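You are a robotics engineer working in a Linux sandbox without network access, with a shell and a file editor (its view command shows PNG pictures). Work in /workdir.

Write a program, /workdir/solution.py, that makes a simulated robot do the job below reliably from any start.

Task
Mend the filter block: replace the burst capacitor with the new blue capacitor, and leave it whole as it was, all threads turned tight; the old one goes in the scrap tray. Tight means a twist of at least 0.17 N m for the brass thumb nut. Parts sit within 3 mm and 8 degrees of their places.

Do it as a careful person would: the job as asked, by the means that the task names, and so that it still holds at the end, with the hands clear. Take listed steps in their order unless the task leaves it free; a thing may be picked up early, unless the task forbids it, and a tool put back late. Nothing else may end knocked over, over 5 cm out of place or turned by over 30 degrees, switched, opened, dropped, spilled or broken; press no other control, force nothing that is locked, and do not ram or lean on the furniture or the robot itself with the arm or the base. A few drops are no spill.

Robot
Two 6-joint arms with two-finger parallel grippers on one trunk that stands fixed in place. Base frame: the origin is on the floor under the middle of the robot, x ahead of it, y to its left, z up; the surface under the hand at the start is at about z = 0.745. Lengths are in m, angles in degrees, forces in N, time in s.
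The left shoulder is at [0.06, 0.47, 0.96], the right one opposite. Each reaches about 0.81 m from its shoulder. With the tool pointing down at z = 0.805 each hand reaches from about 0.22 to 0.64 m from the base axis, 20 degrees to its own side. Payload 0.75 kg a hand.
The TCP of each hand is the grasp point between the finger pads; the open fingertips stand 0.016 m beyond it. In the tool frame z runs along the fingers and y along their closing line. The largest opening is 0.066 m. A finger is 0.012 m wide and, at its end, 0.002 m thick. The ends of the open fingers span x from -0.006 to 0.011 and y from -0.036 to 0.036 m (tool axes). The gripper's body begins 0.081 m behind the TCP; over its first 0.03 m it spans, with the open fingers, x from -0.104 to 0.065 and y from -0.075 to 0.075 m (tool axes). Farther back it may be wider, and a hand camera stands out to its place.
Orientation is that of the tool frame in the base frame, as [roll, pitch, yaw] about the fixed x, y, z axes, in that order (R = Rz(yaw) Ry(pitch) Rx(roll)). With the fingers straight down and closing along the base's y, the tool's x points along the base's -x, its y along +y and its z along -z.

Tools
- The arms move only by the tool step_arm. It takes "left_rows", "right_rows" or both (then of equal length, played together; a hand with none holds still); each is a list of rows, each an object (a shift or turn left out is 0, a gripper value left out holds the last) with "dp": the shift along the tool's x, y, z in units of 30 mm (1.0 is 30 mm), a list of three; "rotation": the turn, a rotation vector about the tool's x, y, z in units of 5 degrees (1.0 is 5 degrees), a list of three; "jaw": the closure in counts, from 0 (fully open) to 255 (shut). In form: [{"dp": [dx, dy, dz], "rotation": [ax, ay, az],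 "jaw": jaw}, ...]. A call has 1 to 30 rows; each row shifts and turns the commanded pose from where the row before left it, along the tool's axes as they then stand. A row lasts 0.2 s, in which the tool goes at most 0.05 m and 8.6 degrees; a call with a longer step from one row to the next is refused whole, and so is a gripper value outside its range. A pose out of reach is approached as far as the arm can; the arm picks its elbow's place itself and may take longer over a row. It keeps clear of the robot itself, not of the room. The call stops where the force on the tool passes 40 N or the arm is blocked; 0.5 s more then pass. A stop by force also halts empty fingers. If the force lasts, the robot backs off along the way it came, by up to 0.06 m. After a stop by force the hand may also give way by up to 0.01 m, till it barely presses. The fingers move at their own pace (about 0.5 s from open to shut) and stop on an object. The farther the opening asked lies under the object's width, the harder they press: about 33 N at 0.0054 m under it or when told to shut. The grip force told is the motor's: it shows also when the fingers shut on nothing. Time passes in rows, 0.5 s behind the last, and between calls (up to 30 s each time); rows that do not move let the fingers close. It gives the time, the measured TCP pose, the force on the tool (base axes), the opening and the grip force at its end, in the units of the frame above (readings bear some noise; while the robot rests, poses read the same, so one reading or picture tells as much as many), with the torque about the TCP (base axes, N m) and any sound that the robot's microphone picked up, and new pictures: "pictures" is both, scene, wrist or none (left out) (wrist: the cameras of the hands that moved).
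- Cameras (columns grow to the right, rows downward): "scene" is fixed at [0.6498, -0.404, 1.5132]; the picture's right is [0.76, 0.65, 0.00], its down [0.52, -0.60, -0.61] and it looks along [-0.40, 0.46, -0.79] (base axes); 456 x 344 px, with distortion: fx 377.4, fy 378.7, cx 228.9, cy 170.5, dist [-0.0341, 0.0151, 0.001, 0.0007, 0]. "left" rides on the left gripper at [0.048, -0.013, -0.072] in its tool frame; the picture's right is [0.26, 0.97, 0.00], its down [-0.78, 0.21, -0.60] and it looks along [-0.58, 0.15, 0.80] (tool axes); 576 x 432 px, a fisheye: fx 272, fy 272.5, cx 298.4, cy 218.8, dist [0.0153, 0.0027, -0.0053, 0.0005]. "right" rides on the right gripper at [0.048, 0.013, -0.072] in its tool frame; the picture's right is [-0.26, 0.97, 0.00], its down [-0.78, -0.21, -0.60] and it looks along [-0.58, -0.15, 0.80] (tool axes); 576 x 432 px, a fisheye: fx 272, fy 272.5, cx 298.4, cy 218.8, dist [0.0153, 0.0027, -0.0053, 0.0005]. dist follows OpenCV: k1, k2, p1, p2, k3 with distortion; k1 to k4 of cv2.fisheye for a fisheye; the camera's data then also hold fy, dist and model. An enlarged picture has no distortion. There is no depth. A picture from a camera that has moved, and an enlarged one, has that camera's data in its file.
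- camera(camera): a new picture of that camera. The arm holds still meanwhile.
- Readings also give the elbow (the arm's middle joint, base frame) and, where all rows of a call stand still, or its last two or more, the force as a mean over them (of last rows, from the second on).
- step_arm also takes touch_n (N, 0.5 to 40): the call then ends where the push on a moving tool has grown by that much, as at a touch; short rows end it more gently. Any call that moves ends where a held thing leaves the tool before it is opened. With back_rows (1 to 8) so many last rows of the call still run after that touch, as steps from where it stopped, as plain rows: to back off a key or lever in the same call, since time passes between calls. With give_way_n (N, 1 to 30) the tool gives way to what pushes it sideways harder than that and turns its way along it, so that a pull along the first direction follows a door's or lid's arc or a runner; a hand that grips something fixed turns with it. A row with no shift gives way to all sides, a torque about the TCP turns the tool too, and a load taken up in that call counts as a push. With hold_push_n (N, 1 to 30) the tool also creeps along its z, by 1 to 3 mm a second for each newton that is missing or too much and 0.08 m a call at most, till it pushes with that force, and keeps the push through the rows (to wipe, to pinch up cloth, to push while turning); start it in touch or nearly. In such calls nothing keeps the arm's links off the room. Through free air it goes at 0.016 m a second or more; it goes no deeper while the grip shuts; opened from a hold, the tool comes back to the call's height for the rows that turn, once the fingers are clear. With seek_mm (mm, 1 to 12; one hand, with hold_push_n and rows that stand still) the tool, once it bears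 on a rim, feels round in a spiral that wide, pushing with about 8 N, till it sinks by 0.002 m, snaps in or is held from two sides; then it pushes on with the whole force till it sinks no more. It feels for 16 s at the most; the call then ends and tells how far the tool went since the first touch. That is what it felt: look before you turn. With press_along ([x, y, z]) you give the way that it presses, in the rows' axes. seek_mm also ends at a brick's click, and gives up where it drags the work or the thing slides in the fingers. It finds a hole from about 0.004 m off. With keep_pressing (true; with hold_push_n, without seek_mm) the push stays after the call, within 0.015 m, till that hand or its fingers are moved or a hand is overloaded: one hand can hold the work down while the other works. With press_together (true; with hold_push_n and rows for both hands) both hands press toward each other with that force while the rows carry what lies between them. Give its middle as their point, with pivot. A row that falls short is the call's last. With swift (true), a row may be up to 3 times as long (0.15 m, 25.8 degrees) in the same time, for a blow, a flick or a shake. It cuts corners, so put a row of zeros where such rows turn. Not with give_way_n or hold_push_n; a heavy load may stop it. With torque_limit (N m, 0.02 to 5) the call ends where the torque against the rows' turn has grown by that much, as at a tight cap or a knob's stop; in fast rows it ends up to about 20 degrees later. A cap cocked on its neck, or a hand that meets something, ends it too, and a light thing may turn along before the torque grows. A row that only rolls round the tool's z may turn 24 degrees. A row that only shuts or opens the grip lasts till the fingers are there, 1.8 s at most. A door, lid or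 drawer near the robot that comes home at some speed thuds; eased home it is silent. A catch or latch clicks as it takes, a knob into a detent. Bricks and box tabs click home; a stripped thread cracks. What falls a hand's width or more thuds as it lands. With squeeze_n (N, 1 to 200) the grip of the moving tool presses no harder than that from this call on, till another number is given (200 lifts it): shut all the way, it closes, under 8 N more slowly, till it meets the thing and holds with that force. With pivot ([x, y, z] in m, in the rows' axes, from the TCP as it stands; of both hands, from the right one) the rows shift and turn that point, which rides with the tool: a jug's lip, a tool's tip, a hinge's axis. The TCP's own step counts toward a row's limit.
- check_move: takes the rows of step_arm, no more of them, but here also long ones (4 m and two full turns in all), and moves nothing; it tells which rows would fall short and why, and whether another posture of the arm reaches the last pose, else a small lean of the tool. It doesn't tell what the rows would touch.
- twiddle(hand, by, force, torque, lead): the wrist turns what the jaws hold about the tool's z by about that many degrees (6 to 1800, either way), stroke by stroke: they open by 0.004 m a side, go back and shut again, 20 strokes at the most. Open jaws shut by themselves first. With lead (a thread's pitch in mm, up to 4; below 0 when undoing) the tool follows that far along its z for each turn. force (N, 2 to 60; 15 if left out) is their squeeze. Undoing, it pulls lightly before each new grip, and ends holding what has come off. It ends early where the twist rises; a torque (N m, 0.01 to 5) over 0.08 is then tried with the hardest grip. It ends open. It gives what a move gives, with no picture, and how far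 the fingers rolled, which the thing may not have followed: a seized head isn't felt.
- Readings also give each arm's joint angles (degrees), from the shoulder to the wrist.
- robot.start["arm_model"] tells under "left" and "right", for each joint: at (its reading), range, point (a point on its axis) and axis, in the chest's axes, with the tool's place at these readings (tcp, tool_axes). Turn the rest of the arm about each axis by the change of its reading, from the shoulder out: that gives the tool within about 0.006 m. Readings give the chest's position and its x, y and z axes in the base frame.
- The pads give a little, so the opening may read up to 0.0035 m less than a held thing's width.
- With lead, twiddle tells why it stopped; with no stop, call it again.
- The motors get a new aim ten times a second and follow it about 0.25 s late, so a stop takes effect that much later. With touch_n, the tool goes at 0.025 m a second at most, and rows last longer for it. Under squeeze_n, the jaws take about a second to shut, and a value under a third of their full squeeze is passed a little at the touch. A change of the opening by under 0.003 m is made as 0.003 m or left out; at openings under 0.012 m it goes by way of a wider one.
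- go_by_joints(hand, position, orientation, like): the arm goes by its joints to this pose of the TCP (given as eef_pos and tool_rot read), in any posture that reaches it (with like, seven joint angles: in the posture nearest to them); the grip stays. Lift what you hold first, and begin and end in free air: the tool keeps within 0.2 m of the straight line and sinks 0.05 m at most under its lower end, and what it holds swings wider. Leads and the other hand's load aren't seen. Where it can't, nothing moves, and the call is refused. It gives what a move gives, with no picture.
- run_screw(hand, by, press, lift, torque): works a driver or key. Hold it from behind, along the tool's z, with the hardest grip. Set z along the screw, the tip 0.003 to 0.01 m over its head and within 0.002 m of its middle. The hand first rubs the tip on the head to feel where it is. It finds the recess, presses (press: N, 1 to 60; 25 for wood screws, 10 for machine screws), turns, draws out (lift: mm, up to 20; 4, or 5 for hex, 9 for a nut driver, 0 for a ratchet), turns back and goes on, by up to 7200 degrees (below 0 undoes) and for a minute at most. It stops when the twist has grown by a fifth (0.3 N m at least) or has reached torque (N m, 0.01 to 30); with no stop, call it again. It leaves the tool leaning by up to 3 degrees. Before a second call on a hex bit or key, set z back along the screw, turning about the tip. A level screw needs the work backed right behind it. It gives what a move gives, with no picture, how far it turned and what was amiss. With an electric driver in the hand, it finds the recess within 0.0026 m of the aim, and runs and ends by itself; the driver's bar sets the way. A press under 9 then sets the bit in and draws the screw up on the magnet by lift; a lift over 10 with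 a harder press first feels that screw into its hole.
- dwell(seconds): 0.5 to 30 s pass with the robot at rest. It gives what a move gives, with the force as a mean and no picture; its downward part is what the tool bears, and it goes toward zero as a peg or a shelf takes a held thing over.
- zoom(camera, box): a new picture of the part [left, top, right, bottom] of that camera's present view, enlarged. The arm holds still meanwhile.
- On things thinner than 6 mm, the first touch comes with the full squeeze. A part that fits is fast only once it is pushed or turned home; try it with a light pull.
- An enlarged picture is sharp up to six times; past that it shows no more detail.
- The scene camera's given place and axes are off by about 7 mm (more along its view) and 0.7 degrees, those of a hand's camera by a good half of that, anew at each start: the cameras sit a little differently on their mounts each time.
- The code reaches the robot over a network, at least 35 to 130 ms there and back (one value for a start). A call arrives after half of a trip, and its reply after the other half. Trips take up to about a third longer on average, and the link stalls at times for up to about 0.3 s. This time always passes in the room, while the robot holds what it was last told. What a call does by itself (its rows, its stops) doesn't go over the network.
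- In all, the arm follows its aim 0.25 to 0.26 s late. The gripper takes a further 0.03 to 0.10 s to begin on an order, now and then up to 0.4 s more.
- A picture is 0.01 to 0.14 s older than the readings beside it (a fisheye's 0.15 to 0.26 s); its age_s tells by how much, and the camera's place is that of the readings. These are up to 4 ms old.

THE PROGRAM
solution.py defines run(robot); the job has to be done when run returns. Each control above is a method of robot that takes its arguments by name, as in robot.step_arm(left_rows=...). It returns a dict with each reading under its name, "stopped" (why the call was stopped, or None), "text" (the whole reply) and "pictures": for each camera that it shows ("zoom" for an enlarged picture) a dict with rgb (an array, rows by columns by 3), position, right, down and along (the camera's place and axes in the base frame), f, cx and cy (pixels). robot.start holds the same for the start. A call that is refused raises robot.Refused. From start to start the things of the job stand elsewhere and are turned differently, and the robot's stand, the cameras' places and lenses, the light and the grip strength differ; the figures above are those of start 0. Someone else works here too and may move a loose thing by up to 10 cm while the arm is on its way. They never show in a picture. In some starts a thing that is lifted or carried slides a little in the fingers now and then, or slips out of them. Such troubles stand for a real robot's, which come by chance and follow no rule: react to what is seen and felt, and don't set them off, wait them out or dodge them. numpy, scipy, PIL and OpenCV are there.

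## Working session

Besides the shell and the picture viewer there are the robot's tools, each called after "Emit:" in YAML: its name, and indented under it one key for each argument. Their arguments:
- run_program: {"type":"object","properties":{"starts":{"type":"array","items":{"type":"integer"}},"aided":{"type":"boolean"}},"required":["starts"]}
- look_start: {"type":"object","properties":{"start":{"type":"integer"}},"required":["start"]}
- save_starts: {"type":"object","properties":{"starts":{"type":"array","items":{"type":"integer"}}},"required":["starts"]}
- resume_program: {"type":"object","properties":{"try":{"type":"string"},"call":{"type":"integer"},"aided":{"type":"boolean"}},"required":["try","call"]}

Start 0 reads:
time: 0.0
left_eef_pos: [0.3052, 0.1794, 1.0667]
left_tool_rot: [179.1, -0.8, 179.8]
left_ft_force: [-0.3, 0.1, 0.7]
left_wrist_torque: [0.04, -0.01, -0.04]
left_finger_gap: 0.0661
left_grasp_force: 0.1
left_joint angles: [49.8, 4.9, 0.0, 82.8, 0.1, 93.6, 49.6]
left_elbow: [0.1151, 0.4051, 1.2539]
right_eef_pos: [0.3383, -0.0973, 0.9751]
right_tool_rot: [-179.1, -0.7, -179.6]
right_ft_force: [-0.1, -0.4, -0.2]
right_wrist_torque: [-0.02, 0.02, 0.01]
right_finger_gap: 0.0661
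right_grasp_force: 0.0
right_joint angles: [53.2, 22.9, 0.0, 74.4, 0.1, 83.9, 52.8]
right_elbow: [0.1629, -0.332, 1.213]
chest position: [-0.0, -0.0, 0.9601]
chest axes: [[1.0, 0.0, 0.0], [0.0, 1.0, 0.0], [0.0, 0.0, 1.0]]
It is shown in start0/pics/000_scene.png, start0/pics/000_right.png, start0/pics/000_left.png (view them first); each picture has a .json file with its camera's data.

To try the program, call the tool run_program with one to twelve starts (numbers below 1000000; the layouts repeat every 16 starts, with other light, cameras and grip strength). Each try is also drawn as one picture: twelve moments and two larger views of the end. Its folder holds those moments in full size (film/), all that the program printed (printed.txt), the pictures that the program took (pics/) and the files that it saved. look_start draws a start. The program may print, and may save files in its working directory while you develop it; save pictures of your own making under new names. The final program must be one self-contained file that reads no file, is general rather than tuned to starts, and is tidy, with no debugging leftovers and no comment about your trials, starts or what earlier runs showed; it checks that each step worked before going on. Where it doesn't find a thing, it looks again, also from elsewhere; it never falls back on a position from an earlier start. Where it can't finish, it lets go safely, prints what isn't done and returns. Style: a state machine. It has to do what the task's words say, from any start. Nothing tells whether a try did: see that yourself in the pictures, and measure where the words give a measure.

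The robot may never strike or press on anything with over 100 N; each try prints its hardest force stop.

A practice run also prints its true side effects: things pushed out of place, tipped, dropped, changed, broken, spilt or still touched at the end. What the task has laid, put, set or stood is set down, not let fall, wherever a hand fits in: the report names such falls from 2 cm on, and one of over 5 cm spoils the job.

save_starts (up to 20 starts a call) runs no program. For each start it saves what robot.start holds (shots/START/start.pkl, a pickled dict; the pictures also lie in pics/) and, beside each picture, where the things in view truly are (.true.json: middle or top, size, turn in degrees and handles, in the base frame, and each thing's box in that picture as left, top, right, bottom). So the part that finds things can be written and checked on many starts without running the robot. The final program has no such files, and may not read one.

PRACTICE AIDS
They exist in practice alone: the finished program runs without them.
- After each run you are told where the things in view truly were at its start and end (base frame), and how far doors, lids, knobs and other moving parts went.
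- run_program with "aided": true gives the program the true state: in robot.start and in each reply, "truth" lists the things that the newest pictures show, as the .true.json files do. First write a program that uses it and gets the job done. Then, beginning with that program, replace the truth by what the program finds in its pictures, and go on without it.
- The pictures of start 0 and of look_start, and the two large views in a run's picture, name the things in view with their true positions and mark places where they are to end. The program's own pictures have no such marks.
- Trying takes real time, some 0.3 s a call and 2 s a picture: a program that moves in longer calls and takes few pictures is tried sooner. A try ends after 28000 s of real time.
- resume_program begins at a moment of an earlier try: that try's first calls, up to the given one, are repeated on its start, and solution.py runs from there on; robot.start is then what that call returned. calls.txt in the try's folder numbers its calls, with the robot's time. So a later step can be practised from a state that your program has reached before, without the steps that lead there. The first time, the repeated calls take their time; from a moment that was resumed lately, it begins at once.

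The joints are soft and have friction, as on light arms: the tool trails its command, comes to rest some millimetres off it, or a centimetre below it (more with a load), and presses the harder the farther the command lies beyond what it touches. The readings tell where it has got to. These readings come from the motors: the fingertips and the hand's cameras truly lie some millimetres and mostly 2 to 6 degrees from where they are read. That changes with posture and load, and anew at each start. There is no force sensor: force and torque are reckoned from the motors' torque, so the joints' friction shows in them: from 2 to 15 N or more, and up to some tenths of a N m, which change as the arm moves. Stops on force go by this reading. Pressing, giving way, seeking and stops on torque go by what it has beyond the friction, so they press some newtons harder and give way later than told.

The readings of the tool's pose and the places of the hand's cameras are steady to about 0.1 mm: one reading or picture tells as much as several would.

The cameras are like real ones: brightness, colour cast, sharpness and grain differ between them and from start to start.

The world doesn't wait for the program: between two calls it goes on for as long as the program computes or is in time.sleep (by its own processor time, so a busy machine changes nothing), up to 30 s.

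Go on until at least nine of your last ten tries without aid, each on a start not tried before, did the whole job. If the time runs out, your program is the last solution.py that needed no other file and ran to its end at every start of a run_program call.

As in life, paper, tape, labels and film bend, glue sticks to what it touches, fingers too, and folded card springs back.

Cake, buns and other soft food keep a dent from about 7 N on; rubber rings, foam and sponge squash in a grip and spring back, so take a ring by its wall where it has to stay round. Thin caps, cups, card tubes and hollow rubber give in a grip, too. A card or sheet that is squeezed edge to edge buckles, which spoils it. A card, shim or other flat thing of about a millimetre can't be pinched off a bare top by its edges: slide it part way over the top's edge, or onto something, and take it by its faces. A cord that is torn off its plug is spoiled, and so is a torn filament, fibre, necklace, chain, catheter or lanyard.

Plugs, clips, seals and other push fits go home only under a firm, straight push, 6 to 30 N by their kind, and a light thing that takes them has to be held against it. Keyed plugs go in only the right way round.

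```bash
cd /workdir; ls -laR . | head -50; for f in start0/pics/*.json; do echo $f; cat $f; echo; done; nproc; free -g; python3 -c "import cv2,scipy,numpy,sys;print(cv2.__version__,scipy.__version__,numpy.__version__,sys.version)"
```

```text
.:
total 16
drwxr-xr-x  4 agent agent 4096 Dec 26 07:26 .
drwxr-xr-x 22 root  root  4096 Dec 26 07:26 ..
drwxr-xr-x  2 agent agent 4096 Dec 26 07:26 pics
drwxr-xr-x  3 agent agent 4096 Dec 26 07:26 start0

./pics:
total 8
drwxr-xr-x 2 agent agent 4096 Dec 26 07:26 .
drwxr-xr-x 4 agent agent 4096 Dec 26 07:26 ..

./start0:
total 12
drwxr-xr-x 3 agent agent 4096 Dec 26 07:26 .
drwxr-xr-x 4 agent agent 4096 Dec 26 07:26 ..
drwxr-xr-x 2 agent agent 4096 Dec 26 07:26 pics

./start0/pics:
total 960
drwxr-xr-x 2 agent agent   4096 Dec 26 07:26 .
drwxr-xr-x 3 agent agent   4096 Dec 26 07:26 ..
-rw-r--r-- 1 agent agent    272 Jan  1  1970 000_left.json
-rw-r--r-- 1 agent agent 362167 Jan  1  1970 000_left.png
-rw-r--r-- 1 agent agent    277 Jan  1  1970 000_right.json
-rw-r--r-- 1 agent agent 330851 Jan  1  1970 000_right.png
-rw-r--r-- 1 agent agent    273 Jan  1  1970 000_scene.json
-rw-r--r-- 1 agent agent 264822 Jan  1  1970 000_scene.png
start0/pics/000_left.json
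{"position": [0.2578, 0.165, 1.139], "right": [-0.2519, 0.9676, 0.0181], "down": [0.7851, 0.1934, 0.5885], "along": [0.5658, 0.1624, -0.8083], "f": 272.0, "cx": 298.4, "cy": 218.8, "fy": 272.5, "dist": [0.0153, 0.0027, -0.0053, 0.0005], "model": "fisheye", "age_s": 0.246}
start0/pics/000_right.json
{"position": [0.2907, -0.0836, 1.0482], "right": [0.2508, 0.9678, -0.0189], "down": [0.7843, -0.1917, 0.5901], "along": [0.5674, -0.1628, -0.8071], "f": 272.0, "cx": 298.4, "cy": 218.8, "fy": 272.5, "dist": [0.0153, 0.0027, -0.0053, 0.0005], "model": "fisheye", "age_s": 0.184}
start0/pics/000_scene.json
{"position": [0.6498, -0.404, 1.5132], "right": [0.7593, 0.6507, 0.0], "down": [0.515, -0.6009, -0.6113], "along": [-0.3978, 0.4642, -0.7914], "f": 377.4, "cx": 228.9, "cy": 170.5, "fy": 378.7, "dist": [-0.0341, 0.0151, 0.001, 0.0007, 0], "model": "radial", "age_s": 0.092}
2
               total        used        free      shared  buff/cache   available
Mem:               3           0           3           0           0           3
Swap:              0           0           0
4.12.0 1.16.1 2.3.5 3.13.15 (main, Aug  5 2026, 12:25:43) [GCC 15.3.0]
```

View /workdir/start0/pics/000_scene.png

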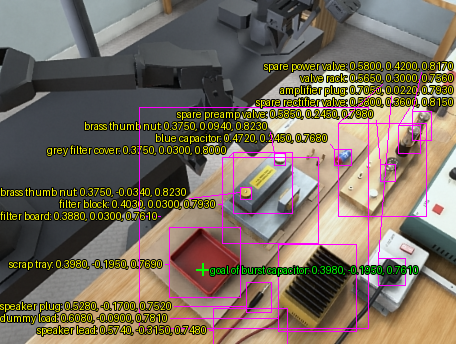

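View /workdir/start0/pics/000_right.png

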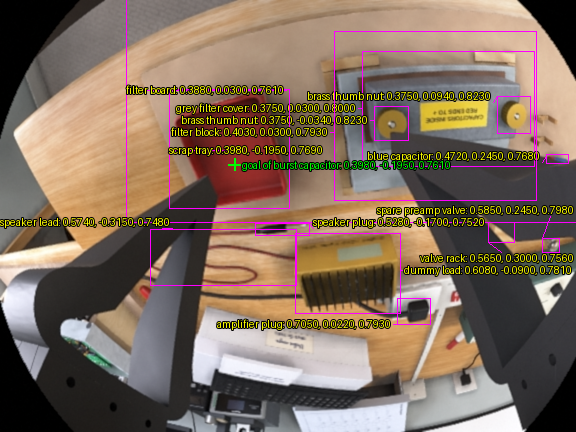

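View /workdir/start0/pics/000_left.png

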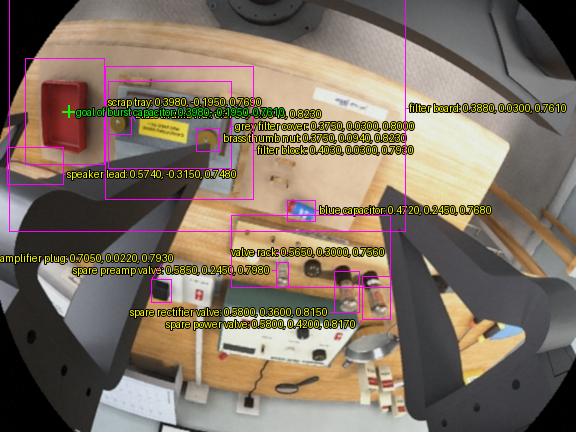

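Emit:
save_starts:
  starts: [0,1,2,3,4,5,6,7,8,9,10,11,12,13,14,15]

```text
shots/0: start.pkl, pics/000_scene.true.json, pics/000_right.true.json, pics/000_left.true.json
shots/1: start.pkl, pics/000_scene.true.json, pics/000_right.true.json, pics/000_left.true.json
shots/2: start.pkl, pics/000_scene.true.json, pics/000_right.true.json, pics/000_left.true.json
shots/3: start.pkl, pics/000_scene.true.json, pics/000_right.true.json, pics/000_left.true.json
shots/4: start.pkl, pics/000_scene.true.json, pics/000_right.true.json, pics/000_left.true.json
shots/5: start.pkl, pics/000_scene.true.json, pics/000_right.true.json, pics/000_left.true.json
shots/6: start.pkl, pics/000_scene.true.json, pics/000_right.true.json, pics/000_left.true.json
shots/7: start.pkl, pics/000_scene.true.json, pics/000_right.true.json, pics/000_left.true.json
shots/8: start.pkl, pics/000_scene.true.json, pics/000_right.true.json, pics/000_left.true.json
shots/9: start.pkl, pics/000_scene.true.json, pics/000_right.true.json, pics/000_left.true.json
shots/10: start.pkl, pics/000_scene.true.json, pics/000_right.true.json, pics/000_left.true.json
shots/11: start.pkl, pics/000_scene.true.json, pics/000_right.true.json, pics/000_left.true.json
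shots/12: start.pkl, pics/000_scene.true.json, pics/000_right.true.json, pics/000_left.true.json
shots/13: start.pkl, pics/000_scene.true.json, pics/000_right.true.json, pics/000_left.true.json
shots/14: start.pkl, pics/000_scene.true.json, pics/000_right.true.json, pics/000_left.true.json
shots/15: start.pkl, pics/000_scene.true.json, pics/000_right.true.json, pics/000_left.true.json
```

```bash
cd /workdir; ls -R shots/0; cat shots/0/pics/000_scene.true.json; echo; python3 -c "
import pickle
s=pickle.load(open('shots/0/start.pkl','rb'))
for k,v in s.items():
    if k=='pictures':
        for c,p in v.items(): print(c,{a:(b if a!='rgb' else b.shape) for a,b in p.items()})
    else: print(k,':',v)
"
```

```text
shots/0:
pics
start.pkl

shots/0/pics:
000_left.json
000_left.png
000_left.true.json
000_right.json
000_right.png
000_right.true.json
000_scene.json
000_scene.png
000_scene.true.json
{"time_s": 0.0, "things": [{"name": "grey filter cover", "centre": [0.375, 0.03, 0.8], "size": [0.152, 0.058, 0.036], "yaw": -90.0, "tilt": 0, "foot_top_z": [0.782, 0.818], "box": [233, 152, 292, 213]}, {"name": "blue capacitor", "centre": [0.472, 0.245, 0.768], "size": [0.022, 0.044, 0.022], "yaw": 171.0, "tilt": 9, "foot_top_z": [0.755, 0.78], "box": [334, 149, 351, 165]}, {"name": "brass thumb nut", "centre": [0.375, 0.094, 0.823], "size": [0.025, 0.025, 0.011], "yaw": -90.0, "tilt": 0, "foot_top_z": [0.818, 0.829], "box": [274, 153, 285, 165]}, {"name": "brass thumb nut", "centre": [0.375, -0.034, 0.823], "size": [0.025, 0.025, 0.011], "yaw": -90.0, "tilt": 0, "foot_top_z": [0.818, 0.829], "box": [240, 187, 251, 199]}, {"name": "scrap tray", "top": [0.398, -0.195, 0.761], "size": [0.09, 0.11], "yaw": -90.0}, {"name": "scrap tray", "centre": [0.398, -0.195, 0.769], "size": [0.1,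 0.12, 0.025], "yaw": -90.0, "tilt": 0, "foot_top_z": [0.757, 0.782], "box": [169, 227, 240, 297]}, {"name": "filter block", "centre": [0.403, 0.03, 0.793], "size": [0.2, 0.136, 0.073], "yaw": -90.0, "tilt": 0, "foot_top_z": [0.757, 0.83], "box": [222, 157, 318, 243]}, {"name": "filter board", "centre": [0.388, 0.03, 0.761], "size": [0.62, 0.22, 0.032], "yaw": -90.0, "tilt": 0, "foot_top_z": [0.745, 0.777], "box": [139, 107, 368, 328]}, {"name": "speaker plug", "centre": [0.528, -0.17, 0.752], "size": [0.013, 0.013, 0.07], "yaw": -177.0, "tilt": 90, "foot_top_z": [0.745, 0.758], "box": [246, 282, 271, 312]}, {"name": "dummy load", "centre": [0.608, -0.09, 0.781], "size": [0.14, 0.085, 0.072], "yaw": -90.0, "tilt": 0, "foot_top_z": [0.745, 0.817], "box": [278, 244, 356, 331]}, {"name": "speaker lead", "centre": [0.574, -0.315, 0.748], "corners": [[0.575, -0.452, 0.748], [0.585, -0.16, 0.757], [0.528, -0.211, 0.752], [0.544, -0.449, 0.748]], "top_z": 0.757, "box": [213, 308, 287, 347]}, {"name": "spare preamp valve", "centre": [0.585, 0.245, 0.798], "size": [0.021, 0.021, 0.056], "yaw": -90.0, "tilt": 0, "foot_top_z": [0.769, 0.826], "box": [380, 164, 395, 181]}, {"name": "spare rectifier valve", "centre": [0.58, 0.36, 0.815], "size": [0.032, 0.032, 0.09], "yaw": -90.0, "tilt": 0, "foot_top_z": [0.77, 0.86], "box": [398, 125, 420, 153]}, {"name": "amplifier plug", "centre": [0.705, 0.022, 0.793], "size": [0.036, 0.04, 0.043], "yaw": -90.0, "tilt": 0, "foot_top_z": [0.772, 0.815], "box": [378, 258, 405, 285]}, {"name": "valve rack", "centre": [0.565, 0.3, 0.756], "size": [0.3, 0.09, 0.022], "yaw": -90.0, "tilt": 0, "foot_top_z": [0.745, 0.767], "box": [338, 123, 426, 216]}, {"name": "spare power valve", "centre": [0.58, 0.42, 0.817], "size": [0.032, 0.032, 0.094], "yaw": -90.0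, "tilt": 0, "foot_top_z": [0.77, 0.864], "box": [412, 111, 431, 140]}]}
stopped : None
text : time: 0.0
left_eef_pos: [0.3052, 0.1794, 1.0667]
left_tool_rot: [179.1, -0.8, 179.8]
left_ft_force: [-0.3, 0.1, 0.7]
left_wrist_torque: [0.04, -0.01, -0.04]
left_finger_gap: 0.0661
left_grasp_force: 0.1
left_joint angles: [49.8, 4.9, 0.0, 82.8, 0.1, 93.6, 49.6]
left_elbow: [0.1151, 0.4051, 1.2539]
right_eef_pos: [0.3383, -0.0973, 0.9751]
right_tool_rot: [-179.1, -0.7, -179.6]
right_ft_force: [-0.1, -0.4, -0.2]
right_wrist_torque: [-0.02, 0.02, 0.01]
right_finger_gap: 0.0661
right_grasp_force: 0.0
right_joint angles: [53.2, 22.9, 0.0, 74.4, 0.1, 83.9, 52.8]
right_elbow: [0.1629, -0.332, 1.213]
chest position: [-0.0, -0.0, 0.9601]
chest axes: [[1.0, 0.0, 0.0], [0.0, 1.0, 0.0], [0.0, 0.0, 1.0]]
time : 0.0
left_eef_pos : [0.3052, 0.1794, 1.0667]
left_tool_rot : [179.1, -0.8, 179.8]
left_ft_force : [-0.3, 0.1, 0.7]
left_wrist_torque : [0.04, -0.01, -0.04]
left_finger_gap : 0.0661
left_grasp_force : 0.1
left_joint angles : [49.8, 4.9, 0.0, 82.8, 0.1, 93.6, 49.6]
left_elbow : [0.1151, 0.4051, 1.2539]
right_eef_pos : [0.3383, -0.0973, 0.9751]
right_tool_rot : [-179.1, -0.7, -179.6]
right_ft_force : [-0.1, -0.4, -0.2]
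right_wrist_torque : [-0.02, 0.02, 0.01]
right_finger_gap : 0.0661
right_grasp_force : 0.0
right_joint angles : [53.2, 22.9, 0.0, 74.4, 0.1, 83.9, 52.8]
right_elbow : [0.1629, -0.332, 1.213]
chest position : [-0.0, -0.0, 0.9601]
chest axes : [[1.0, 0.0, 0.0], [0.0, 1.0, 0.0], [0.0, 0.0, 1.0]]
scene {'position': array([ 0.6498, -0.404 ,  1.5132]), 'right': array([0.7593, 0.6507, 0.    ]), 'down': array([ 0.515 , -0.6009, -0.6113]), 'along': array([-0.3978,  0.4642, -0.7914]), 'f': 377.4, 'cx': 228.9, 'cy': 170.5, 'fy': 378.7, 'dist': array([-0.0341,  0.0151,  0.001 ,  0.0007,  0.    ]), 'model': 'radial', 'age_s': 0.092, 'rgb': (344, 456, 3)}
right {'position': array([ 0.2907, -0.0836,  1.0482]), 'right': array([ 0.2508,  0.9678, -0.0189]), 'down': array([ 0.7843, -0.1917,  0.5901]), 'along': array([ 0.5674, -0.1628, -0.8071]), 'f': 272.0, 'cx': 298.4, 'cy': 218.8, 'fy': 272.5, 'dist': array([ 0.0153,  0.0027, -0.0053,  0.0005]), 'model': 'fisheye', 'age_s': 0.184, 'rgb': (432, 576, 3)}
left {'position': array([0.2578, 0.165 , 1.139 ]), 'right': array([-0.2519,  0.9676,  0.0181]), 'down': array([0.7851, 0.1934, 0.5885]), 'along': array([ 0.5658,  0.1624, -0.8083]), 'f': 272.0, 'cx': 298.4, 'cy': 218.8, 'fy': 272.5, 'dist': array([ 0.0153,  0.0027, -0.0053,  0.0005]), 'model': 'fisheye', 'age_s': 0.246, 'rgb': (432, 576, 3)}
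arm_model : {'left': {'at': [49.8, 4.86, 0.0, 82.79, 0.11, 93.57, 49.58], 'range': [[-175.0, 175.0], [-104.0, 70.0], [0.0, 0.0], [2.0, 178.0], [-175.0, 175.0], [-105.0, 126.0], [-175.0, 175.0]], 'point': [[0.06, 0.47, -0.048], [0.06, 0.47, 0.0], [0.06, 0.47, 0.0], [0.1147, 0.4053, 0.2939], [0.2437, 0.2526, 0.3021], [0.3082, 0.1763, 0.3062], [0.3066, 0.1779, 0.2014]], 'axis': [[0.0, 0.0, -1.0], [0.7638, 0.6455, 0.0], [0.0, 0.0, 0.0], [0.7638, 0.6455, 0.0], [-0.6449, 0.7632, -0.041], [0.7639, 0.6454, -0.0019], [0.0152, -0.015, 0.9998]], 'slides': [False, False, False, False, False, False, False], 'tcp': [0.3052, 0.1793, 0.1065], 'tool_axes': [[-0.9999, 0.0031, 0.0144], [0.0033, 0.9999, 0.015], [-0.0144, 0.015, -0.9998]]}, 'right': {'at': [53.23, 22.95, 0.0, 74.39, 0.06, 83.87, 52.82], 'range': [[-175.0, 175.0], [-104.0, 70.0], [0.0, 0.0], [2.0, 178.0], [-175.0, 175.0], [-105.0, 126.0], [-175.0, 175.0]], 'point': [[0.06, -0.47, -0.0481], [0.06, -0.47, 0.0], [0.06, -0.47, 0.0], [0.1628, -0.3324, 0.253], [0.2816, -0.1735, 0.2275], [0.341, -0.094, 0.2148], [0.3396, -0.0957, 0.11]], 'axis': [[0.0, 0.0, 1.0], [-0.801, 0.5986, 0.0], [0.0, 0.0, 0.0], [-0.801, 0.5986, 0.0], [0.5938, 0.7945, -0.1276], [-0.8009, 0.5988, 0.001], [-0.0134, -0.0163, -0.9998]], 'slides': [False, False, False, False, False, False, False], 'tcp': [0.3384, -0.0973, 0.0151], 'tool_axes': [[-0.9999, -0.0061, 0.0127], [-0.0063, 0.9998, -0.0162], [-0.0126, -0.0162, -0.9998]]}}
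```

```bash
cd /workdir; python3 -c "
import json
for i in range(16):
    print('---',i)
    seen=set()
    for c in ['scene','left','right']:
        t=json.load(open(f'shots/{i}/pics/000_{c}.true.json'))
        for th in t['things']:
            key=(th['name'],str(th.get('centre',th.get('top'))))
            if key in seen: continue
            seen.add(key)
            if any(w in th['name'] for w in ['filter','capac','nut','tray']) and 'centre' in th:
                print(th['name'],th['centre'],th['size'],th['yaw'],th['tilt'])
"
python3 -c "
from PIL import Image
import pickle,numpy as np
for c,w,h in [('scene',456,344),('left',576,432),('right',576,432)]:
    M=Image.new('RGB',(w*4,h*4))
    for i in range(16):
        s=pickle.load(open(f'shots/{i}/start.pkl','rb'))
        M.paste(Image.fromarray(s['pictures'][c]['rgb']),((i%4)*w,(i//4)*h))
    M.save(f'/tmp/m_{c}.png')
"
```

```text
--- 0
grey filter cover [0.375, 0.03, 0.8] [0.152, 0.058, 0.036] -90.0 0
blue capacitor [0.472, 0.245, 0.768] [0.022, 0.044, 0.022] 171.0 9
brass thumb nut [0.375, 0.094, 0.823] [0.025, 0.025, 0.011] -90.0 0
brass thumb nut [0.375, -0.034, 0.823] [0.025, 0.025, 0.011] -90.0 0
scrap tray [0.398, -0.195, 0.769] [0.1, 0.12, 0.025] -90.0 0
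filter block [0.403, 0.03, 0.793] [0.2, 0.136, 0.073] -90.0 0
filter board [0.388, 0.03, 0.761] [0.62, 0.22, 0.032] -90.0 0
--- 1
grey filter cover [0.475, 0.13, 0.8] [0.152, 0.058, 0.036] -90.0 0
blue capacitor [0.514, 0.366, 0.768] [0.022, 0.044, 0.022] -54.0 9
brass thumb nut [0.475, 0.194, 0.823] [0.025, 0.025, 0.011] -90.0 0
brass thumb nut [0.475, 0.066, 0.823] [0.025, 0.025, 0.011] -90.0 0
scrap tray [0.498, -0.095, 0.769] [0.1, 0.12, 0.025] -90.0 0
filter block [0.503, 0.13, 0.793] [0.2, 0.136, 0.073] -90.0 0
filter board [0.488, 0.13, 0.761] [0.62, 0.22, 0.032] -90.0 0
--- 2
grey filter cover [0.375, 0.03, 0.8] [0.152, 0.058, 0.036] -90.0 0
blue capacitor [0.387, 0.226, 0.768] [0.022, 0.044, 0.022] -55.0 27
brass thumb nut [0.375, 0.094, 0.823] [0.025, 0.025, 0.011] -90.0 0
brass thumb nut [0.375, -0.034, 0.823] [0.025, 0.025, 0.011] -90.0 0
scrap tray [0.398, -0.195, 0.769] [0.1, 0.12, 0.025] -90.0 0
filter block [0.403, 0.03, 0.793] [0.2, 0.136, 0.073] -90.0 0
filter board [0.388, 0.03, 0.761] [0.62, 0.22, 0.032] -90.0 0
--- 3
grey filter cover [0.425, 0.08, 0.8] [0.152, 0.058, 0.036] -90.0 0
blue capacitor [0.344, 0.152, 0.768] [0.022, 0.044, 0.022] -86.0 9
brass thumb nut [0.425, 0.144, 0.823] [0.025, 0.025, 0.011] -90.0 0
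brass thumb nut [0.425, 0.016, 0.823] [0.025, 0.025, 0.011] -90.0 0
scrap tray [0.448, -0.145, 0.769] [0.1, 0.12, 0.025] -90.0 0
filter block [0.453, 0.08, 0.793] [0.2, 0.136, 0.073] -90.0 0
filter board [0.438, 0.08, 0.761] [0.62, 0.22, 0.032] -90.0 0
--- 4
grey filter cover [0.425, -0.02, 0.8] [0.152, 0.058, 0.036] -90.0 0
blue capacitor [0.411, 0.216, 0.768] [0.022, 0.044, 0.022] 60.0 9
brass thumb nut [0.425, 0.044, 0.823] [0.025, 0.025, 0.011] -90.0 0
brass thumb nut [0.425, -0.084, 0.823] [0.025, 0.025, 0.011] -90.0 0
filter block [0.453, -0.02, 0.793] [0.2, 0.136, 0.073] -90.0 0
filter board [0.438, -0.02, 0.761] [0.62, 0.22, 0.032] -90.0 0
scrap tray [0.448, -0.245, 0.769] [0.1, 0.12, 0.025] -90.0 0
--- 5
grey filter cover [0.375, 0.13, 0.8] [0.152, 0.058, 0.036] -90.0 0
blue capacitor [0.339, 0.267, 0.768] [0.022, 0.044, 0.022] 44.0 45
brass thumb nut [0.375, 0.194, 0.823] [0.025, 0.025, 0.011] -90.0 0
brass thumb nut [0.375, 0.066, 0.823] [0.025, 0.025, 0.011] -90.0 0
scrap tray [0.398, -0.095, 0.769] [0.1, 0.12, 0.025] -90.0 0
filter block [0.403, 0.13, 0.793] [0.2, 0.136, 0.073] -90.0 0
filter board [0.388, 0.13, 0.761] [0.62, 0.22, 0.032] -90.0 0
--- 6
grey filter cover [0.425, 0.03, 0.8] [0.152, 0.058, 0.036] -90.0 0
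blue capacitor [0.35, 0.137, 0.768] [0.022, 0.044, 0.022] -171.0 9
brass thumb nut [0.425, 0.094, 0.823] [0.025, 0.025, 0.011] -90.0 0
brass thumb nut [0.425, -0.034, 0.823] [0.025, 0.025, 0.011] -90.0 0
filter block [0.453, 0.03, 0.793] [0.2, 0.136, 0.073] -90.0 0
filter board [0.438, 0.03, 0.761] [0.62, 0.22, 0.032] -90.0 0
scrap tray [0.448, -0.195, 0.769] [0.1, 0.12, 0.025] -90.0 0
--- 7
grey filter cover [0.375, -0.02, 0.8] [0.152, 0.058, 0.036] -90.0 0
blue capacitor [0.356, 0.11, 0.768] [0.022, 0.044, 0.022] 76.0 9
brass thumb nut [0.375, 0.044, 0.823] [0.025, 0.025, 0.011] -90.0 0
brass thumb nut [0.375, -0.084, 0.823] [0.025, 0.025, 0.011] -90.0 0
scrap tray [0.398, -0.245, 0.769] [0.1, 0.12, 0.025] -90.0 0
filter block [0.403, -0.02, 0.793] [0.2, 0.136, 0.073] -90.0 0
filter board [0.388, -0.02, 0.761] [0.62, 0.22, 0.032] -90.0 0
--- 8
grey filter cover [0.375, 0.03, 0.8] [0.152, 0.058, 0.036] -90.0 0
blue capacitor [0.293, 0.071, 0.768] [0.022, 0.044, 0.022] -38.0 9
brass thumb nut [0.375, 0.094, 0.823] [0.025, 0.025, 0.011] -90.0 0
brass thumb nut [0.375, -0.034, 0.823] [0.025, 0.025, 0.011] -90.0 0
scrap tray [0.398, -0.195, 0.769] [0.1, 0.12, 0.025] -90.0 0
filter block [0.403, 0.03, 0.793] [0.2, 0.136, 0.073] -90.0 0
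filter board [0.388, 0.03, 0.761] [0.62, 0.22, 0.032] -90.0 0
--- 9
grey filter cover [0.425, 0.18, 0.8] [0.152, 0.058, 0.036] -90.0 0
blue capacitor [0.344, 0.121, 0.768] [0.022, 0.044, 0.022] -176.0 9
brass thumb nut [0.425, 0.244, 0.823] [0.025, 0.025, 0.011] -90.0 0
brass thumb nut [0.425, 0.116, 0.823] [0.025, 0.025, 0.011] -90.0 0
scrap tray [0.448, -0.045, 0.769] [0.1, 0.12, 0.025] -90.0 0
filter block [0.453, 0.18, 0.793] [0.2, 0.136, 0.073] -90.0 0
filter board [0.438, 0.18, 0.761] [0.62, 0.22, 0.032] -90.0 0
--- 10
grey filter cover [0.425, 0.13, 0.8] [0.152, 0.058, 0.036] -90.0 0
blue capacitor [0.411, 0.294, 0.768] [0.022, 0.044, 0.022] -63.0 9
brass thumb nut [0.425, 0.194, 0.823] [0.025, 0.025, 0.011] -90.0 0
brass thumb nut [0.425, 0.066, 0.823] [0.025, 0.025, 0.011] -90.0 0
scrap tray [0.448, -0.095, 0.769] [0.1, 0.12, 0.025] -90.0 0
filter block [0.453, 0.13, 0.793] [0.2, 0.136, 0.073] -90.0 0
filter board [0.438, 0.13, 0.761] [0.62, 0.22, 0.032] -90.0 0
--- 11
grey filter cover [0.375, 0.08, 0.8] [0.152, 0.058, 0.036] -90.0 0
blue capacitor [0.294, 0.128, 0.768] [0.022, 0.044, 0.022] 177.0 9
brass thumb nut [0.375, 0.144, 0.823] [0.025, 0.025, 0.011] -90.0 0
brass thumb nut [0.375, 0.016, 0.823] [0.025, 0.025, 0.011] -90.0 0
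scrap tray [0.398, -0.145, 0.769] [0.1, 0.12, 0.025] -90.0 0
filter block [0.403, 0.08, 0.793] [0.2, 0.136, 0.073] -90.0 0
filter board [0.388, 0.08, 0.761] [0.62, 0.22, 0.032] -90.0 0
--- 12
grey filter cover [0.375, -0.02, 0.8] [0.152, 0.058, 0.036] -90.0 0
blue capacitor [0.339, 0.173, 0.768] [0.022, 0.044, 0.022] 1.0 9
brass thumb nut [0.375, 0.044, 0.823] [0.025, 0.025, 0.011] -90.0 0
brass thumb nut [0.375, -0.084, 0.823] [0.025, 0.025, 0.011] -90.0 0
filter block [0.403, -0.02, 0.793] [0.2, 0.136, 0.073] -90.0 0
filter board [0.388, -0.02, 0.761] [0.62, 0.22, 0.032] -90.0 0
scrap tray [0.398, -0.245, 0.769] [0.1, 0.12, 0.025] -90.0 0
--- 13
grey filter cover [0.425, 0.03, 0.8] [0.152, 0.058, 0.036] -90.0 0
blue capacitor [0.347, 0.036, 0.768] [0.022, 0.044, 0.022] -103.0 9
brass thumb nut [0.425, 0.094, 0.823] [0.025, 0.025, 0.011] -90.0 0
brass thumb nut [0.425, -0.034, 0.823] [0.025, 0.025, 0.011] -90.0 0
scrap tray [0.448, -0.195, 0.769] [0.1, 0.12, 0.025] -90.0 0
filter block [0.453, 0.03, 0.793] [0.2, 0.136, 0.073] -90.0 0
filter board [0.438, 0.03, 0.761] [0.62, 0.22, 0.032] -90.0 0
--- 14
grey filter cover [0.425, 0.03, 0.8] [0.152, 0.058, 0.036] -90.0 0
blue capacitor [0.404, 0.181, 0.768] [0.022, 0.044, 0.022] -11.0 9
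brass thumb nut [0.425, 0.094, 0.823] [0.025, 0.025, 0.011] -90.0 0
brass thumb nut [0.425, -0.034, 0.823] [0.025, 0.025, 0.011] -90.0 0
scrap tray [0.448, -0.195, 0.769] [0.1, 0.12, 0.025] -90.0 0
filter block [0.453, 0.03, 0.793] [0.2, 0.136, 0.073] -90.0 0
filter board [0.438, 0.03, 0.761] [0.62, 0.22, 0.032] -90.0 0
--- 15
grey filter cover [0.325, 0.03, 0.8] [0.152, 0.058, 0.036] -90.0 0
blue capacitor [0.399, 0.248, 0.768] [0.022, 0.044, 0.022] -138.0 9
brass thumb nut [0.325, 0.094, 0.823] [0.025, 0.025, 0.011] -90.0 0
brass thumb nut [0.325, -0.034, 0.823] [0.025, 0.025, 0.011] -90.0 0
scrap tray [0.348, -0.195, 0.769] [0.1, 0.12, 0.025] -90.0 0
filter block [0.353, 0.03, 0.793] [0.2, 0.136, 0.073] -90.0 0
filter board [0.338, 0.03, 0.761] [0.62, 0.22, 0.032] -90.0 0
```

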